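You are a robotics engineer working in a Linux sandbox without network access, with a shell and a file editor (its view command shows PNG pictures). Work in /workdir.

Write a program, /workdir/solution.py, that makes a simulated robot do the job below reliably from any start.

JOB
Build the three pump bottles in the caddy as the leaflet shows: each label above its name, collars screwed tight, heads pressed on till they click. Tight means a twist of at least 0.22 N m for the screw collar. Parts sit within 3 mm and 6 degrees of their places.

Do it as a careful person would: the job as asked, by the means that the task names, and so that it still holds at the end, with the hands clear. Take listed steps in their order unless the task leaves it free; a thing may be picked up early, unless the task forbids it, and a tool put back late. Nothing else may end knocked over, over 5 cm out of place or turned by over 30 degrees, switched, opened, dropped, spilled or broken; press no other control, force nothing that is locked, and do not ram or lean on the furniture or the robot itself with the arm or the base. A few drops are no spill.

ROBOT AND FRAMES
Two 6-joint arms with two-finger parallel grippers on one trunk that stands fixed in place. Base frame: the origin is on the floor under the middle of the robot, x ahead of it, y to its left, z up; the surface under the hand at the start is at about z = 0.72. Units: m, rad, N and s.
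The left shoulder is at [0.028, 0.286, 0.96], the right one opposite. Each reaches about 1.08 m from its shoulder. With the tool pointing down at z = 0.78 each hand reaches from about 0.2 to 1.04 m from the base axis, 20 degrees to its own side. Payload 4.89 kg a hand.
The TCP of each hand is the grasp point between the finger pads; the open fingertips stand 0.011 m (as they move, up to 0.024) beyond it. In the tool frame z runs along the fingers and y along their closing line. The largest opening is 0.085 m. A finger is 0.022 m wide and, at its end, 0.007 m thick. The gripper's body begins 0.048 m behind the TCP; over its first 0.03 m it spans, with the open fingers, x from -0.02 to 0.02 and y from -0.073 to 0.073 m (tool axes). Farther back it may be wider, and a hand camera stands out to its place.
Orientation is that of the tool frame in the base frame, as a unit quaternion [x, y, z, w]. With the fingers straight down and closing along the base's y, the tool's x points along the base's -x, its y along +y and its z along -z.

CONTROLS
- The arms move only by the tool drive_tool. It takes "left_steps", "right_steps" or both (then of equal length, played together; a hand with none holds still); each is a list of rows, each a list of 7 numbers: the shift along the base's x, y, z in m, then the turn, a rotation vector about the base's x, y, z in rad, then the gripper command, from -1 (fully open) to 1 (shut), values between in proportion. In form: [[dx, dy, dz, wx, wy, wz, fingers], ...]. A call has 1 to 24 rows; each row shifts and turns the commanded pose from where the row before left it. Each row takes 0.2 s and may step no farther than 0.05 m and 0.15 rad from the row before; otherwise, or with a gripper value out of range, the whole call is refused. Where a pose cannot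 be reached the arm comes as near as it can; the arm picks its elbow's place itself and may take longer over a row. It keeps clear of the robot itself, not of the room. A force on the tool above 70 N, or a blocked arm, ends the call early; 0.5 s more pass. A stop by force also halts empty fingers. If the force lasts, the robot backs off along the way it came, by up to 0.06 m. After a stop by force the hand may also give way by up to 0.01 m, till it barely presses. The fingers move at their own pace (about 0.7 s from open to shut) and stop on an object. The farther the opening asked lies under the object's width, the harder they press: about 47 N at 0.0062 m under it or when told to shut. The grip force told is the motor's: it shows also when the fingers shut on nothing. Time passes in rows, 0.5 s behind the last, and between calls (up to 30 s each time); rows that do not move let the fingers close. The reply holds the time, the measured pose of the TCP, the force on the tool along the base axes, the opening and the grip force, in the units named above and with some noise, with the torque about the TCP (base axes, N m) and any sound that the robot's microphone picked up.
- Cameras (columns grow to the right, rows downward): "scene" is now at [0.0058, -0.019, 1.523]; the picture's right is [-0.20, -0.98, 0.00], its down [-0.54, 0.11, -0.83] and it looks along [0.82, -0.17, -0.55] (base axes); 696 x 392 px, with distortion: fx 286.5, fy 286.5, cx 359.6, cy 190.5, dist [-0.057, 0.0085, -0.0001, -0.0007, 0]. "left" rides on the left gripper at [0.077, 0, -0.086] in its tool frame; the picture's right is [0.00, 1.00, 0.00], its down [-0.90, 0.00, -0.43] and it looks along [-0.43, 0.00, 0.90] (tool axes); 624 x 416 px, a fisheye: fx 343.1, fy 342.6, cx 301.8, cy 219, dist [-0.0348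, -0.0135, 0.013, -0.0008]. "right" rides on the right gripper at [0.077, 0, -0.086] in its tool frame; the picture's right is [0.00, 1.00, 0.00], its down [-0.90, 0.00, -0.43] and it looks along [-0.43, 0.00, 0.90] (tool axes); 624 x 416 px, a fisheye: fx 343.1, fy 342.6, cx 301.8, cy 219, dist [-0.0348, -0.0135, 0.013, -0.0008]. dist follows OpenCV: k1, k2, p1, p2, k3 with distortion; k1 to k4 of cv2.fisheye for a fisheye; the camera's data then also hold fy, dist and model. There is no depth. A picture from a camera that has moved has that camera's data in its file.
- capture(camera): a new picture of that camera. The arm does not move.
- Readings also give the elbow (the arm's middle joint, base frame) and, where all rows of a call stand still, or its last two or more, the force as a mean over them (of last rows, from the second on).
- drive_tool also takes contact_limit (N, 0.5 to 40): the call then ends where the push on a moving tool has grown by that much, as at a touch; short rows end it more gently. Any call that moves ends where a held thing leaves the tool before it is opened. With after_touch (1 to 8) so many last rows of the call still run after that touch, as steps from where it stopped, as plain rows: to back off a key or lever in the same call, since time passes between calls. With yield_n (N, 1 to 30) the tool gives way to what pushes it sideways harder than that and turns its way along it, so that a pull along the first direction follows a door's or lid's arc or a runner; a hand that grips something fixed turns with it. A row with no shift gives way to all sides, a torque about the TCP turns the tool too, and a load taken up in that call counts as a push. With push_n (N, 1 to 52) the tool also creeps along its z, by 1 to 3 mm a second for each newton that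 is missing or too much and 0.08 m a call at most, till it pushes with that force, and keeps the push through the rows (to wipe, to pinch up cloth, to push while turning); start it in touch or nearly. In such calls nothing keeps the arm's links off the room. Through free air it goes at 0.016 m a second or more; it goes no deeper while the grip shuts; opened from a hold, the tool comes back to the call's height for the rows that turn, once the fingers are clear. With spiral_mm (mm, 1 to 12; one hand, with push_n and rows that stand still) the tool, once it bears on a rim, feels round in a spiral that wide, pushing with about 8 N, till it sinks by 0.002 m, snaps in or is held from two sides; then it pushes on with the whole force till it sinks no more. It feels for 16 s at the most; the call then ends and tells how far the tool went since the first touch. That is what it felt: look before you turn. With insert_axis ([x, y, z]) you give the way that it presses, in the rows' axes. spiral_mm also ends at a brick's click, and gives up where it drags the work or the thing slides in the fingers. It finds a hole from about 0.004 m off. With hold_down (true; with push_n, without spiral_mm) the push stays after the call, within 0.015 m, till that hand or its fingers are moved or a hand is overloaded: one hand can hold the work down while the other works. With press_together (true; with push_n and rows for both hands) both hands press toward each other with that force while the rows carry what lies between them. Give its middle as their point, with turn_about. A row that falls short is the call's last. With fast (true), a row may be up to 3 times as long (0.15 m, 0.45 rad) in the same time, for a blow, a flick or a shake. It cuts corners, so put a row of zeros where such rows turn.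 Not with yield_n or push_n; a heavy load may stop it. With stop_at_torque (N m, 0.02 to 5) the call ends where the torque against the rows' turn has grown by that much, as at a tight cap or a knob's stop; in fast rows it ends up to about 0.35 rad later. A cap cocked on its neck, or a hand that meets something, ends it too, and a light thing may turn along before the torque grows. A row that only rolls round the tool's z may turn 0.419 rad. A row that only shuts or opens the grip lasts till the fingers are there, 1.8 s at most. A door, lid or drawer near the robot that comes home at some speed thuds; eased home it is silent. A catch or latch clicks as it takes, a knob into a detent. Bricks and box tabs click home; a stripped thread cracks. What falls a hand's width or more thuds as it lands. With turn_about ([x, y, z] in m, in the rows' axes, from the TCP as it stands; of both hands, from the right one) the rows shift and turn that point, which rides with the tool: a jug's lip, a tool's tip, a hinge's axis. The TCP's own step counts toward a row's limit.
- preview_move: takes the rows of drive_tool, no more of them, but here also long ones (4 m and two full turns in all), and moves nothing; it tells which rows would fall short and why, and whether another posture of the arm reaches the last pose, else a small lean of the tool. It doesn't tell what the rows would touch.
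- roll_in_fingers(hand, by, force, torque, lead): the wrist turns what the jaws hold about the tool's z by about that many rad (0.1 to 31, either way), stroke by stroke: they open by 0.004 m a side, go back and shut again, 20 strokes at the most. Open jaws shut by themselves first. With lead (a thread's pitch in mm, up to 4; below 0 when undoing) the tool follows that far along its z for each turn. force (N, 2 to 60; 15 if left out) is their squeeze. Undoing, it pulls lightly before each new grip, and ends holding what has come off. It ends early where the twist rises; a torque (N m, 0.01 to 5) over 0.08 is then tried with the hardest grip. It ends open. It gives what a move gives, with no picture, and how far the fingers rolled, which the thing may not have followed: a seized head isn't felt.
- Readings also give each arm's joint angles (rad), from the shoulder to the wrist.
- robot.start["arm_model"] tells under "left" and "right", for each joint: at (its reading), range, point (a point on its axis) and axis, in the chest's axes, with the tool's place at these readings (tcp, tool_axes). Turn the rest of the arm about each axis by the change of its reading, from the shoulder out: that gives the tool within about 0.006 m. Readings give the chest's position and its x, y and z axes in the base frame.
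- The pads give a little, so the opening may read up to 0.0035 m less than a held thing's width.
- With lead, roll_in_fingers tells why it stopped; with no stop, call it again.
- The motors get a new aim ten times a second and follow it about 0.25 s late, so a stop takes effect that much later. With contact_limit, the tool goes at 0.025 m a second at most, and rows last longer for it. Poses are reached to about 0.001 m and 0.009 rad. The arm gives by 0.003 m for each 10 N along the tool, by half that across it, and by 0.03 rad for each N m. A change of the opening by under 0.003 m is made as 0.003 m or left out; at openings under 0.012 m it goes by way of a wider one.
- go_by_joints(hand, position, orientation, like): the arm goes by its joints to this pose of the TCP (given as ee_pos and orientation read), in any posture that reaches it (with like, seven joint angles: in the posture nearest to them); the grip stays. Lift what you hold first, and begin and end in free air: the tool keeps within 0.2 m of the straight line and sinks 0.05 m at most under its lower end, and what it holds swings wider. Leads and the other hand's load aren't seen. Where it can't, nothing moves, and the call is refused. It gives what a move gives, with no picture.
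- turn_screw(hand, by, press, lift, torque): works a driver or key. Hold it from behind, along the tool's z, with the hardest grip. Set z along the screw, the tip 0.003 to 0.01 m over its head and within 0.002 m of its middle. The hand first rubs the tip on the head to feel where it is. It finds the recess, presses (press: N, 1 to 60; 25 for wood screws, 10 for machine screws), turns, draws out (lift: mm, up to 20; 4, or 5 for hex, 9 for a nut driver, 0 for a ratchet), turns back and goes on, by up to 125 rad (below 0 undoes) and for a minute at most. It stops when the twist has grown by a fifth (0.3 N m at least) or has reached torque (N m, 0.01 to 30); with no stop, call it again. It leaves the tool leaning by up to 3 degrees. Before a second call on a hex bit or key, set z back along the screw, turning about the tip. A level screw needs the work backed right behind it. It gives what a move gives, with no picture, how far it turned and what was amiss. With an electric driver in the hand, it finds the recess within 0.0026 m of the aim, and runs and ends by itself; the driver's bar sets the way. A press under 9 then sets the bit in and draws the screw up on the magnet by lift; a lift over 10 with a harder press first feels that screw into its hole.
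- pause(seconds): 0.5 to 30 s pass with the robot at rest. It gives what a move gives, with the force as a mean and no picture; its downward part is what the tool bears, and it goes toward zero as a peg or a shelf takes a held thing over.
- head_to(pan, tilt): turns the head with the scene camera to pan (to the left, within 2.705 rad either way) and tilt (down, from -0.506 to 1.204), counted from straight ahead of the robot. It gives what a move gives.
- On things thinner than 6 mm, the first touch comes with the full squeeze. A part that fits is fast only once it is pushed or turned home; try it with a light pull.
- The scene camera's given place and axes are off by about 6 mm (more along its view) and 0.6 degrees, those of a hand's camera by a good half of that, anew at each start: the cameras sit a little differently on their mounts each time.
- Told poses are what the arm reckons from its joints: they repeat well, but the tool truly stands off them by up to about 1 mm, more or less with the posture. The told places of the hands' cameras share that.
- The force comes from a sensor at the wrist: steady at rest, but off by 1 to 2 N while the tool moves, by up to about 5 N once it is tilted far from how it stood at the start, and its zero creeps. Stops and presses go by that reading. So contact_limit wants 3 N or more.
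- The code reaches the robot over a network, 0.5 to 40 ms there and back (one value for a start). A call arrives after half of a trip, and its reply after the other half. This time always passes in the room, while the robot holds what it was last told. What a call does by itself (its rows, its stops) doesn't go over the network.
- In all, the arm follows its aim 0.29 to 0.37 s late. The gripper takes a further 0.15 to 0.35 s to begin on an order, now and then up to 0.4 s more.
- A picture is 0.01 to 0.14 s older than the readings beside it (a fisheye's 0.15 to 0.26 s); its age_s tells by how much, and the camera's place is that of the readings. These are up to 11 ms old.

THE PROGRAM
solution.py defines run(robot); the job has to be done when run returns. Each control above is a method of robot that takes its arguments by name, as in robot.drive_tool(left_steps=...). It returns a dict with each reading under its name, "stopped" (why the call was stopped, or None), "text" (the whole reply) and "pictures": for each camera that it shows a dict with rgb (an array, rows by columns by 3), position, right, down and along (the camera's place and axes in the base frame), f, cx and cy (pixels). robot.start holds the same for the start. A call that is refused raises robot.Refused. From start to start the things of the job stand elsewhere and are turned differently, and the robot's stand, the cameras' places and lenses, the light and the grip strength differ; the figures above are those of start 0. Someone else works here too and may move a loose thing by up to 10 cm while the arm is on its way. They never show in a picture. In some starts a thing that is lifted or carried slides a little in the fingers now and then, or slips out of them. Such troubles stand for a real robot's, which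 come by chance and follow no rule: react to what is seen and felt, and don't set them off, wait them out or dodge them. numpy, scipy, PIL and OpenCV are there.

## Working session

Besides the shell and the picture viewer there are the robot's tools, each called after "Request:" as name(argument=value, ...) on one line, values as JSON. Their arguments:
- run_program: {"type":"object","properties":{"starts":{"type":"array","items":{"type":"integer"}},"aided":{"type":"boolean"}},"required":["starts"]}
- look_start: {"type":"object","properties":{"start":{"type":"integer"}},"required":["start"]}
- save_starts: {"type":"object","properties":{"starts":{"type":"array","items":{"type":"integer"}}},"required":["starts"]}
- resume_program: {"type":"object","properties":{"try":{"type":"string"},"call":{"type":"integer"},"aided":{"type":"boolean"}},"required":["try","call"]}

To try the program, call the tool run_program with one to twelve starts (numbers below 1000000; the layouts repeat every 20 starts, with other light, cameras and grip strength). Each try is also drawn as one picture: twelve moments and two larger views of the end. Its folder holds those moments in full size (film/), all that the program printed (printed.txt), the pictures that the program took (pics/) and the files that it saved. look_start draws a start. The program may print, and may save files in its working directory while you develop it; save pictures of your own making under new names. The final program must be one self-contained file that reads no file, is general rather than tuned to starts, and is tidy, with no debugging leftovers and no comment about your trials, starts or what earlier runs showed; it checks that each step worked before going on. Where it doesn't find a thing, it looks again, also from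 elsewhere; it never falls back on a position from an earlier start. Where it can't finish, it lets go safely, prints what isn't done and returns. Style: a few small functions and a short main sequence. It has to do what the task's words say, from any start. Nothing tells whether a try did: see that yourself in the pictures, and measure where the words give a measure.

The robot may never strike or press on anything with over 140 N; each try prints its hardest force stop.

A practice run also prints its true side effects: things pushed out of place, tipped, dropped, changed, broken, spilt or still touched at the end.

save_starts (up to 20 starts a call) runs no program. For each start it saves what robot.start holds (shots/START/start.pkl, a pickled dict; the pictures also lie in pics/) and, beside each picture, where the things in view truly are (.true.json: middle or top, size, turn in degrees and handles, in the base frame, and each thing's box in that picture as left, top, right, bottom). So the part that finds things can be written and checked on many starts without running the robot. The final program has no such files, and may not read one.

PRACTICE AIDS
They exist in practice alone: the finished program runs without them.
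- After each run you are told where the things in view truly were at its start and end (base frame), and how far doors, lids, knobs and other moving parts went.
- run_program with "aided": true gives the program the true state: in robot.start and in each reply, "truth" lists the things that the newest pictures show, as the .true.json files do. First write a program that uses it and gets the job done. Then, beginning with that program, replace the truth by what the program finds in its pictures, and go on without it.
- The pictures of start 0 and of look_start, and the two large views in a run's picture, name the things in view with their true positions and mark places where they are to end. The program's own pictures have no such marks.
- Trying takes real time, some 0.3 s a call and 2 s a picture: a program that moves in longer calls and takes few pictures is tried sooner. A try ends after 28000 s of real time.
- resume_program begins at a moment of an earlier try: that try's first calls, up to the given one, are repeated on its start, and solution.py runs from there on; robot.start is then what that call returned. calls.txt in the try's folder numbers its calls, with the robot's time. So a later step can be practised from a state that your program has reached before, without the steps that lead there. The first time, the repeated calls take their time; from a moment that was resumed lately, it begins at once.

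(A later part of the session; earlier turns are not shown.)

View /workdir/pics/m.png

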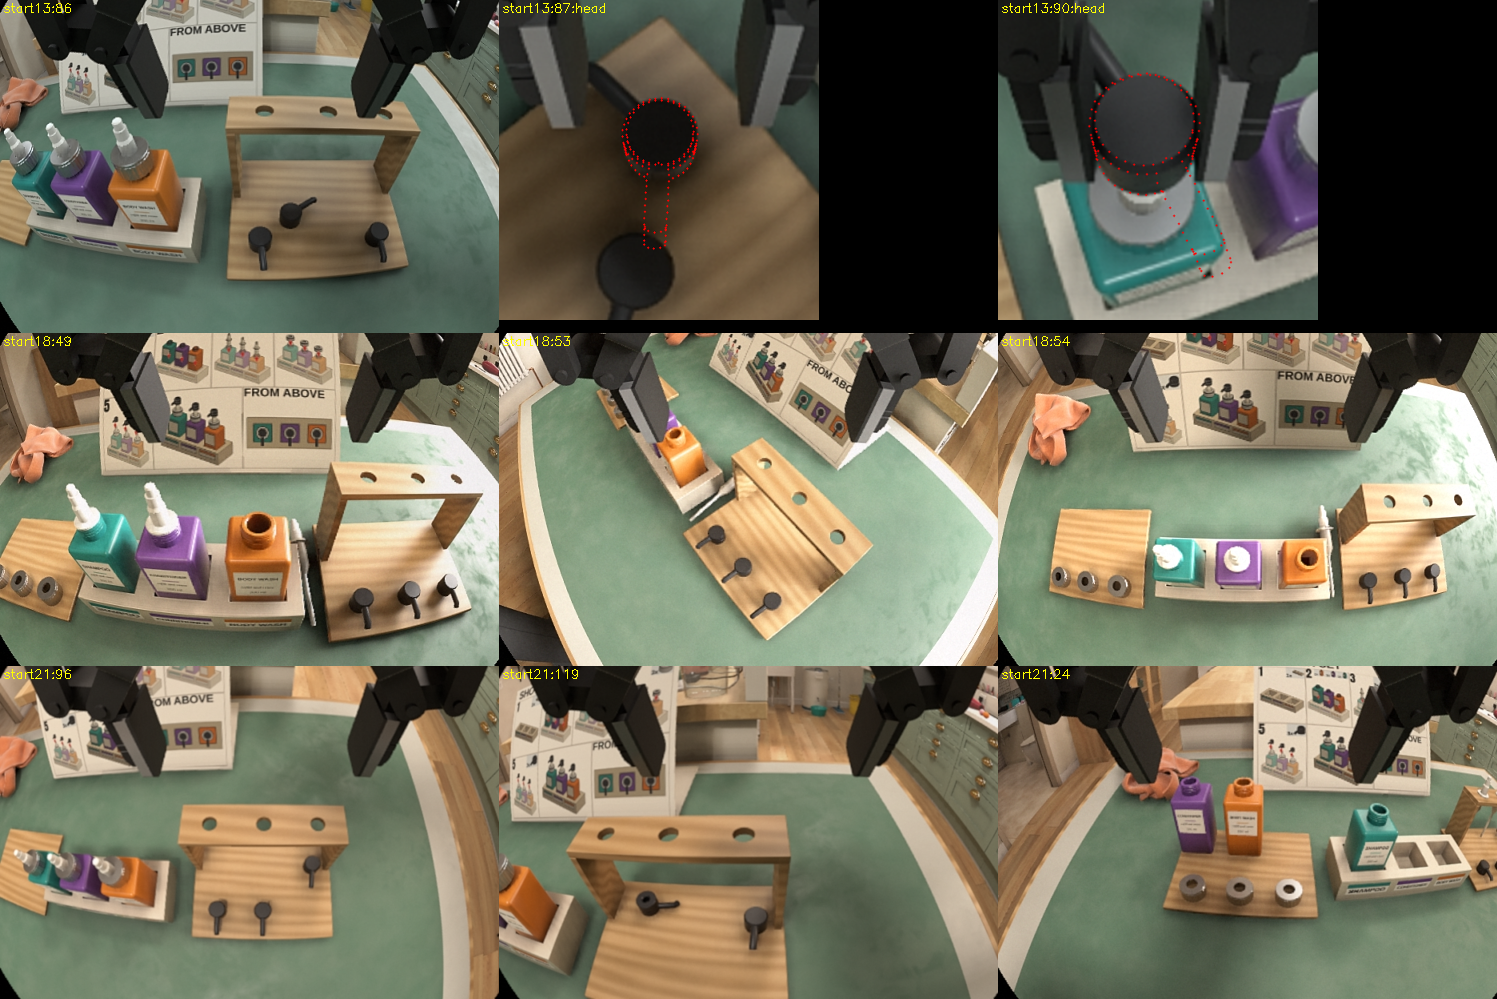

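```bash
cd /workdir; ls; wc -l dev/*.py; cat dev/build.sh
```

```text
__pycache__
dev
pics
runs
shots
solution.py
start0
   490 dev/act.py
   165 dev/aided.py
   138 dev/aidlib.py
    23 dev/an1.py
    13 dev/an2.py
    55 dev/base.py
    18 dev/cal1.py
    38 dev/dv.py
    11 dev/ev.py
    30 dev/lg.py
    28 dev/meas.py
    14 dev/mont.py
   899 dev/prog.py
   899 dev/prog_020.py
    49 dev/rec.py
   409 dev/see.py
   342 dev/see_v1.py
    13 dev/t1.py
    11 dev/t_cal.py
    23 dev/t_col.py
    39 dev/t_dim.py
    35 dev/t_hand.py
     5 dev/t_hand_sum.py
    13 dev/t_ov.py
    33 dev/t_pick.py
    18 dev/t_search.py
    32 dev/tl.py
    49 dev/vis.py
    19 dev/x1.py
  3911 total
#!/bin/bash
cd /workdir/dev; cat see.py act.py > prog.py
if [ "$1" = dev ]; then cat prog.py rec.py $2 > ../solution.py; else cp prog.py ../solution.py; fi
python -m py_compile ../solution.py && wc -l ../solution.py
```

```bash
cd /workdir/dev; cat see.py
```

```text
"""Build the three pump bottles in their caddy: bottles, pumps, collars, heads.

Things are found by fitting the outlines of their known shapes to the pictures of the hand cameras.
Poses are 4 x 4 matrices in the base frame. A hand's pose is unturned when its fingers point down.
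"""
from copy import copy
from dataclasses import dataclass, replace
from itertools import permutations, product

import cv2
import numpy as np
from numpy.linalg import inv, norm
from scipy.optimize import least_squares
from scipy.spatial.transform import Rotation

MM = 0.001
TABLE = 0.72
FAIR = 0.45     # the quality from which on a new find is believed
FAINT = 0.33    # ... and a fit to a thing that is expected there


class Trouble(Exception):
    """A step did not go as it should."""


# ---------------------------------------------------------------- poses

def pose(shift=(0, 0, 0), turn=(0, 0, 0)):
    T = np.eye(4)
    T[:3, :3], T[:3, 3] = Rotation.from_rotvec(turn).as_matrix(), shift
    return T


def up(height):
    return pose((0, 0, height))


def spin(angle):
    return pose(turn=(0, 0, angle))


def lean(angle):
    return pose(turn=(0, -angle, 0))


def turn_of(T):
    return Rotation.from_matrix(T[:3, :3]).as_rotvec()


def yaw_of(T):
    return np.arctan2(T[1, 0] - T[0, 1], T[0, 0] + T[1, 1])


def tilt_of(T):
    return np.arccos(np.clip(T[2, 2], -1, 1))


def upright(T, height=None):
    return pose((*T[:2, 3], T[2, 3] if height is None else height), (0, 0, yaw_of(T)))


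def apply(T, points):
    return points @ T[:3, :3].T + T[:3, 3]


def unit(v):
    return v / (norm(v, axis=-1, keepdims=True) + 1e-12)


def grid(*axes):
    """All combinations of the values (mm), as points (m)."""
    return np.stack(np.meshgrid(*axes, indexing='ij'), -1).reshape(-1, 3) * MM


def span(reach, step):
    return np.arange(-(reach // step), reach // step + 1) * step


# ---------------------------------------------------------------- shapes

class Block:
    """A prism with round corners, given in mm. One without height is only a drawn line."""

    def __init__(self, half_x, half_y, corner, foot, top, fillet=0, at=(0, 0, 0), leaning=0):
        self.core = np.array([half_x - corner, half_y - corner]) * MM
        self.corner, self.foot, self.top, self.fillet = np.array([corner, foot, top, fillet]) * MM
        self.frame = pose(np.array(at) * MM) @ lean(leaning)
        angles = np.linspace(0, 2 * np.pi, 721) + 1e-3
        rim = self.farthest(np.c_[np.cos(angles), np.sin(angles)])
        run = np.r_[0, np.cumsum(norm(np.diff(rim, axis=0), axis=1))]
        stops = np.linspace(0, run[-1], int(min(run[-1] / (2 * MM), 60 + run[-1] / (12 * MM))), endpoint=False)
        self.rim = np.c_[np.interp(stops, run, rim[:, 0]), np.interp(stops, run, rim[:, 1])]

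    def farthest(self, normals):
        return np.sign(normals) * self.core + self.corner * normals

    def shell(self):
        heights = np.linspace(self.foot, self.top, 2 + min(int((self.top - self.foot) / (7 * MM)), 10))
        layers = [(1, z) for z in heights] + [(scale, self.foot) for scale in (0.2, 0.6)]
        return apply(self.frame, np.array([[*(scale * xy), z] for scale, z in layers for xy in self.rim[::2]]))

    def distance(self, points):
        def past(a, b):
            return np.hypot(np.maximum(a, 0), np.maximum(b, 0)) + np.minimum(np.maximum(a, b), 0)

        x, y, z = np.moveaxis((points - self.frame[:3, 3]) @ self.frame[:3, :3], -1, 0)
        side = past(np.abs(x) - self.core[0], np.abs(y) - self.core[1]) - self.corner
        end = np.abs(z - (self.foot + self.top) / 2) - (self.top - self.foot) / 2
        return past(side + self.fillet, end + self.fillet) - self.fillet

    def edges(self, eye):
        """Points and directions along the two rims and the two side contours, as seen from the eye."""
        eye, axis = apply(inv(self.frame), eye), np.array([0, 0, 1])
        out = np.pad(unit(np.sign(self.rim) * np.maximum(np.abs(self.rim) - self.core + 1e-5, 0)), ((0, 0), (0, 1)))
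        along = np.cross(axis, out)
        points, directions = [], []
        for z, end in {self.foot: -axis, self.top: axis}.items():
            rim = np.c_[self.rim, np.full(len(out), z)]
            grazing = unit(np.cross(along, eye - rim))
            grazing *= np.sign((grazing * (out + end)).sum(1))[:, None]
            keep = ((grazing @ end > 0) & ((grazing * out).sum(1) > 0)) | (self.fillet == 0)
            points.append((rim + self.fillet * (grazing - out - end))[keep])
            directions.append(along[keep])
        heights = np.arange(self.foot + self.fillet + MM, self.top - self.fillet, max(2 * MM, (self.top - self.foot) / 16))
        for side in (-1, 1):
            xy = np.zeros(2)
            for _ in range(3):
                xy = self.farthest(unit(eye[:2] - xy)[::-1] * [-side, side])
            points.append(np.c_[np.tile(xy, (len(heights), 1)), heights])
            directions.append(np.tile(axis, (len(heights), 1)))
        return apply(self.frame, np.vstack(points)), np.vstack(directions) @ self.frame[:3, :3].T


def rod(radius, foot, top, **more):
    return Block(radius, radius, radius, foot, top, **more)


def ring(radius, z, count):
    angles = np.pi / 4 + np.arange(count) * 2 * np.pi / count
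    return np.c_[radius * np.cos(angles), radius * np.sin(angles), np.full(count, z)] * MM


@dataclass(eq=False)
class Kind:
    """A kind of thing. Its frame stands under its foot; labels and spouts face along -x."""
    name: str
    blocks: list
    colour: str = ''
    spots: np.ndarray = None    # points that show its colour
    round: bool = False         # whether it may stand at any turn about its axis
    width: float = 0.0          # between the fingers
    ledge: float = 0.0          # the fingertips stay above this height on it
    entry: float = 0.0          # height of its foot over the table where it begins to enter its place
    landing: float = 0.0        # ... where it comes to rest there
    seat: float = 0.0           # ... when it is home


@dataclass(eq=False)
class Thing:
    kind: Kind
    pose: np.ndarray
    quality: float = 0.0        # how well it fits the picture, up to 1

    @property
    def middle(self):
        main = self.kind.blocks[0]
        return (self.pose @ main.frame @ up((main.foot + main.top) / 2))[:3, 3]

    def shell(self):
        return apply(self.pose, np.vstack([block.shell() for block in self.kind.blocks]))

    def distance(self, points):
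        local = apply(inv(self.pose), points)
        return np.min([block.distance(local) for block in self.kind.blocks if block.top > block.foot], axis=0)


def joined(things):
    """Several things as one, in the frame of the first."""
    blocks = []
    for thing in things:
        for block in map(copy, thing.kind.blocks):
            block.frame = inv(things[0].pose) @ thing.pose @ block.frame
            blocks.append(block)
    return Thing(replace(things[0].kind, blocks=blocks), things[0].pose)


def gripper(opening):
    half, tip = opening / 2 / MM, 13 * (opening / 0.085) ** 2 - 24
    blocks = [Block(20, 42, 0, 48, 78), rod(45, 78, 240)]
    for side in (-1, 1):
        blocks += [Block(11, 4, 0, tip, tip + 38, at=(0, side * (half + 4), 0)),
                   Block(8, 6, 0, tip + 14, tip + 55, at=(0, side * (half + 8), 0)),
                   Block(20, 19, 0, tip + 47, 60, at=(0, side * (0.55 * half + 30), 0))]
    return Kind('hand', blocks)


FRONT = np.pi / 2
POCKETS = (74, 0, -74)
CAMERA = Block(28, 25, 0, 68, 115, at=(-72, 0, 0))
CADDY = Kind('caddy', [Block(42, 116, 0, 0, 45)] + [Block(26.2, 26.2, 0, 45, 45, at=(0, y, 0)) for y in POCKETS],
             'pale', grid([-34, 34], span(108, 36), [45]))
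RACK = Kind('pump board', [Block(80, 100, 0, 0, 9, at=(-45, 0, 0)), Block(25, 97, 0, 110, 117)]
            + [Block(25, 3.8, 0, 9, 110, at=(0, y, 0)) for y in (-93.2, 93.2)]
            + [rod(8.7, 117, 117, at=(0, y, 0)) for y in (-62, 0, 62)],
            'wood', grid([-19, 19], span(90, 30), [117]))
BOTTLE = Kind('bottle', [Block(25, 25, 6, 0, 97.3, fillet=5), rod(13.1, 97, 113, fillet=1), rod(12.2, 113, 113), rod(8.8, 113, 113),
                         Block(20.3, 19.3, 0, 25, 25, at=(0, 0, 64), leaning=FRONT)],
              '', ring(24, 95, 4), width=0.05, ledge=0.061, entry=0.045, landing=0.012, seat=0.012)
BOTTLES = [replace(BOTTLE, name=colour + ' bottle', colour=colour) for colour in ('teal', 'purple', 'orange')]
PUMP = Kind('pump', [rod(13, 102, 104.2), rod(2.6, 0, 63), rod(8.2, 73, 102), rod(7, 104, 120.7), rod(5.4, 120, 132.5), rod(4, 132, 140)],
            'pale', np.vstack([ring(9, 104, 8), ring(3, 120, 4), ring(0, 135, 1)]),
            round=True, width=0.014, ledge=0.105, entry=0.125, landing=0.023, seat=0.023)
COLLAR = Kind('collar', [rod(17, 0, 18), rod(7.5, 18, 18)],
              'pale', ring(12.5, 18, 8), round=True, width=0.0345, ledge=0.0005, entry=0.163, landing=0.1205, seat=0.113)
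HEAD = Kind('head', [rod(12, 0, 16.7), rod(10.6, 16, 18.7), rod(3.5, 10, 29.7, fillet=0.01, at=(0, 0, 14.8), leaning=FRONT),
                     rod(3.4, 0, 6, at=(-29.7, 0, 14.8), leaning=2.22)],
            'black', np.vstack([ring(8, 15, 4), grid([-17, -23, -29], [0], [15])]),
            width=0.024, ledge=0.001, entry=0.163, landing=0.162, seat=0.1548)
COLOURS = {  # ranges of hue, saturation and value
    'teal': ((145, 200), (0.33, 1), (0.12, 1)), 'purple': ((250, 325), (0.22, 1), (0.12, 1)),
    'orange': ((10, 40), (0.6, 1), (0.2, 1)), 'wood': ((18, 46), (0.28, 0.62), (0.3, 1)),
    'pale': ((0, 360), (0, 0.33), (0.25, 1)), 'black': ((0, 360), (0, 0.5), (0, 0.42))}


# ---------------------------------------------------------------- seeing

class View:
    """A picture from a hand's fisheye camera. Pixels and directions in it are complex numbers."""

    def __init__(self, picture, hand, mount):
        self.lens, self.hand, self.mount = picture, hand, mount
        self.told = pose(picture['position'], turn_of(np.c_[picture['right'], picture['down'], picture['along']]))
        self.rgb = cv2.GaussianBlur(picture['rgb'].astype(np.float32), (0, 0), 0.7)
        self.hsv = cv2.cvtColor(self.rgb / 255, cv2.COLOR_RGB2HSV)
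        slope = (cv2.Sobel(self.rgb, -1, 1, 0) + 1j * cv2.Sobel(self.rgb, -1, 0, 1)) / 8
        self.grain = (slope ** 2).sum(2) / ((np.abs(slope) ** 2).sum(2) + (1.5 + 0.03 * self.rgb.mean(2)) ** 2)

    @property
    def eye(self):
        return (self.told @ self.mount)[:3, 3]

    def project(self, points):
        x, y, z = np.moveaxis(apply(inv(self.told @ self.mount), points), -1, 0)
        r = np.hypot(x, y) + 1e-12
        angle = np.minimum(np.arctan2(r, z), 1.4)
        scale = angle * np.polyval([*self.lens['dist'][::-1], 1], angle ** 2) / r
        return self.lens['cx'] + self.lens['f'] * scale * x + 1j * (self.lens['cy'] + self.lens['fy'] * scale * y)

    def read(self, image, points):
        """The image's values where the points show; zero outside the picture."""
        pixels, (rows, columns) = self.project(points), image.shape
        inside = (pixels.real > 4) & (pixels.real < columns - 4) & (pixels.imag > 4) & (pixels.imag < rows - 4)
        pixels = np.round(pixels * inside)
        return image[pixels.imag.astype(int), pixels.real.astype(int)] * inside

    def painted(self, colour):
        low, high = np.transpose(COLOURS[colour])
        green = self.rgb[..., 1] - self.rgb[..., ::2].max(2) > 0.04 * self.rgb[..., 1] + 1
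        return ((low <= self.hsv) & (self.hsv <= high)).all(2) & (~green | (colour == 'teal'))

    def visible(self, points, things):
        shown = self.read(np.ones(self.grain.shape, bool), points)
        rays = points[:, None] + (self.eye - points)[:, None] * np.linspace(0.06, 0.95, 48)[:, None] ** 2
        for thing in (self.hand, *things):
            shown[shown] = thing.distance(rays[shown]).min(1) > -0.2 * MM
        return shown

    def colour_match(self, thing, others):
        spots = apply(thing.pose, thing.kind.spots)
        return min(1, 0.2 + np.mean(self.read(self.painted(thing.kind.colour), spots) & self.visible(spots, others)))

    def outline(self, thing, others):
        """The thing's visible edge points (in its own frame) and their normals in the picture."""
        eye = apply(inv(thing.pose), self.eye)
        points, directions = map(np.vstack, zip(*(block.edges(eye) for block in thing.kind.blocks)))
        shown = self.visible(apply(thing.pose, points), [thing, *others])
        points, directions = points[shown], directions[shown]
        along = self.project(apply(thing.pose, points + 0.1 * MM * directions)) - self.project(apply(thing.pose, points))
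        return points, 1j * along / (np.abs(along) + 1e-9)

    def nearest_edges(self, pixels, normals, reach):
        """The strongest edge across each outline point, and its weight."""
        steps = span(reach + 0.5, 0.25)
        line = pixels[:, None] + normals[:, None] * steps
        profile = np.mean([cv2.remap(self.rgb, np.float32(p.real), np.float32(p.imag), cv2.INTER_CUBIC)
                           for p in (line + side * normals[:, None] for side in (-1j, 0, 1j))], axis=0)
        slope = norm(profile[:, 4:] - profile[:, :-4], axis=2)
        peaks = (slope[:, 1:-1] >= slope[:, 2:]) & (slope[:, 1:-1] > slope[:, :-2])
        best = np.argmax(peaks * slope[:, 1:-1] / (1 + (steps[3:-3] / reach) ** 2), axis=1)
        a, b, c = (slope[np.arange(len(best)), best + k] for k in range(3))
        offset = steps[3 + best] + 0.25 * np.clip((a - c) / np.minimum(2 * (a - 2 * b + c), -1e-6), -1, 1)
        return pixels + normals * offset, peaks.any(1) * b ** 2 / (b ** 2 + (2 + 0.03 * profile.mean((1, 2))) ** 2)


def best_shift(view, thing, shifts, others=()):
    """The thing, moved by that one of the shifts which lays its outline best along the picture's edges."""
    points, normals = view.outline(thing, others)
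    grain = view.read(view.grain, apply(thing.pose, points) + shifts[:, None])
    scores = (grain * normals.conj() ** 2).real.sum(1) / (len(normals) + 5)
    return Thing(thing.kind, pose(shifts[scores.argmax()]) @ thing.pose, scores.max())


def refine(view, thing, others, doubt, expected=None):
    """Fit the thing's outline to the nearby edges. The doubt (mm, rad) is that about its expected pose."""
    doubt, pivot = np.array(doubt) * ([MM] * 3 + [1] * 3), up(thing.kind.spots[:, 2].mean())
    base = (thing.pose if expected is None else expected) @ pivot
    start = inv(base) @ thing.pose @ pivot
    x = np.r_[start[:3, 3], turn_of(start)] / doubt

    def placed(x):
        return base @ pose(x[:3] * doubt[:3], x[3:] * doubt[3:]) @ inv(pivot)

    def misses(x):
        return ((view.project(apply(placed(x), points)) - edges) * normals.conj()).real

    for reach in (4, 3, 2, 1.5):
        points, normals = view.outline(Thing(thing.kind, placed(x)), others)
        if len(points) < 12:
            return Thing(thing.kind, thing.pose)
        edges, weights = view.nearest_edges(view.project(apply(placed(x), points)), normals, reach)
        slopes = np.transpose([(misses(x + step) - misses(x)) / 0.01 for step in 0.01 * np.eye(6)])
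        for _ in range(4):
            weighted = slopes.T * weights / (1 + (3 * misses(x) / reach) ** 2) * 60 / len(points)
            x = x - np.linalg.solve(weighted @ slopes + np.eye(6), weighted @ misses(x) + x)
    return Thing(thing.kind, placed(x), np.mean(weights / (1 + (misses(x) / 0.7) ** 2)))


def track(view, thing, others, shifts, doubt, turns=(np.eye(4),)):
    """Fit a thing that may have moved by one of the shifts, and about its own foot by one of the turns."""
    guesses = [(best_shift(view, Thing(thing.kind, thing.pose @ turn), shifts, others), thing.pose @ turn) for turn in turns]
    guesses.sort(key=lambda guess: -guess[0].quality)
    return max((refine(view, guess, others, doubt, start) for guess, start in guesses[:4]), key=lambda fit: fit.quality)


def identify(view, thing, rests, others, reach):
    """Fit a thing in each resting pose on its line of sight. An upright pose is preferred."""
    sight, fits = thing.middle - view.eye, []
    for standing, odds in ((True, 1), (False, 0.88)):
        middles = [(rest, Thing(thing.kind, rest).middle) for rest in rests if (tilt_of(rest) < 0.1) == standing]
        turns = [inv(thing.pose) @ pose(view.eye + sight * (m[2] - view.eye[2]) / sight[2] - m) @ rest for rest, m in middles]
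        if turns:
            fits.append(track(view, thing, others, grid(span(reach, 1), span(reach, 1), [0]), (4, 4, 5, *[0.01 if standing else 0.1] * 2, 0.15), turns))
            fits[-1].quality *= odds * view.colour_match(fits[-1], others)
    return max(fits, key=lambda fit: fit.quality)


def distinct(things, apart):
    """The things from best to worst, without those that stand too near a better one."""
    kept = []
    for thing in sorted(things, key=lambda thing: -thing.quality):
        if all(norm((thing.middle - other.middle)[:2]) > apart for other in kept):
            kept.append(thing)
    return kept


def search(view, kind, rests, others):
    """All fair fits of a kind in the view, trying each of its resting poses wherever its colour shows."""
    painted = view.painted(kind.colour)
    painted[int(view.project(apply(view.hand.pose, np.array([-0.011, 0, -0.011]))).imag):] = False    # the fingers' rows
    places = grid(span(220, 2.5), span(320, 2.5), [0]) + (view.eye + [0.08, 0, 0]) * [1, 1, 0]
    guesses = []
    for rest in rests:
        spots = apply(rest, kind.spots)
        likely = places[view.read(painted, places[:, None] + spots[[0, -1]]).any(1)]
        likely = likely[view.read(painted, likely[:, None] + spots).mean(1) > 0.7]
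        tiles = np.round(likely / max(0.04, np.ptp(spots) / 2))
        for tile in np.unique(tiles, axis=0):
            near = likely[(tiles == tile).all(1)]
            guesses.append(best_shift(view, Thing(kind, pose(near.mean(0)) @ rest), near - near.mean(0)))
    fits = [identify(view, guess, rests, others, 4) for guess in distinct(guesses, 15 * MM)[:6] if guess.quality > 0.1]
    return distinct([fit for fit in fits if fit.quality > FAIR], 20 * MM)


def calibrate(views, caddy):
    """A camera's true seat on its hand, from views of the caddy from several sides, the last one aslant."""
    corners = grid([-42, 42], [-116, 0, 116], [45])
    doubt = np.array([5 * MM] * 3 + [0.01] * 3 + [20 * MM, 20 * MM, 1 * MM, 0.1])

    def placed(x):
        return caddy.pose @ pose(x[6:9], (0, 0, x[9]))

    def misses(x):
        for view in views:
            view.mount = pose(x[:3], x[3:6])
        miss = np.array([view.project(apply(placed(x), corners)) for view in used]) - seen
        return np.r_[miss.real.ravel(), miss.imag.ravel(), 0.3 * x / doubt]

    x = np.zeros(10)
    for used, reach in ((views[:-1], 24), (views, 0)):
        shifts = grid(span(reach, 1.5), span(reach, 1.5), [0])
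        fits = [track(view, Thing(CADDY, placed(x)), [], shifts, (9, 9, 9, 0.1, 0.1, 0.1)) for view in used]
        seen = np.array([view.project(apply(fit.pose, corners)) for view, fit in zip(used, fits)])
        x = least_squares(misses, x, x_scale=doubt).x
    if np.abs(misses(x)).max() > 1.5 or min(fit.quality for fit in fits) < 0.6:
        raise Trouble('the views of the caddy do not agree')
    return views[0].mount, Thing(CADDY, placed(x))


def bottle_order(view, caddy):
    """The bottles in the order of the colour strips over the names on the caddy's front."""
    def likeness(kind, y):
        strip = apply(caddy.pose, grid([-42], y + span(20, 2), [35]))
        hue, saturation = (view.read(view.hsv[..., channel], strip) for channel in (0, 1))
        return np.mean(saturation * np.cos(np.radians(hue - np.mean(COLOURS[kind.colour][0]))))

    order = max(permutations(BOTTLES), key=lambda order: sum(map(likeness, order, POCKETS)))
    if min(map(likeness, order, POCKETS)) < 0.15:
        raise Trouble("the caddy's name strips cannot be read")
    return order
```

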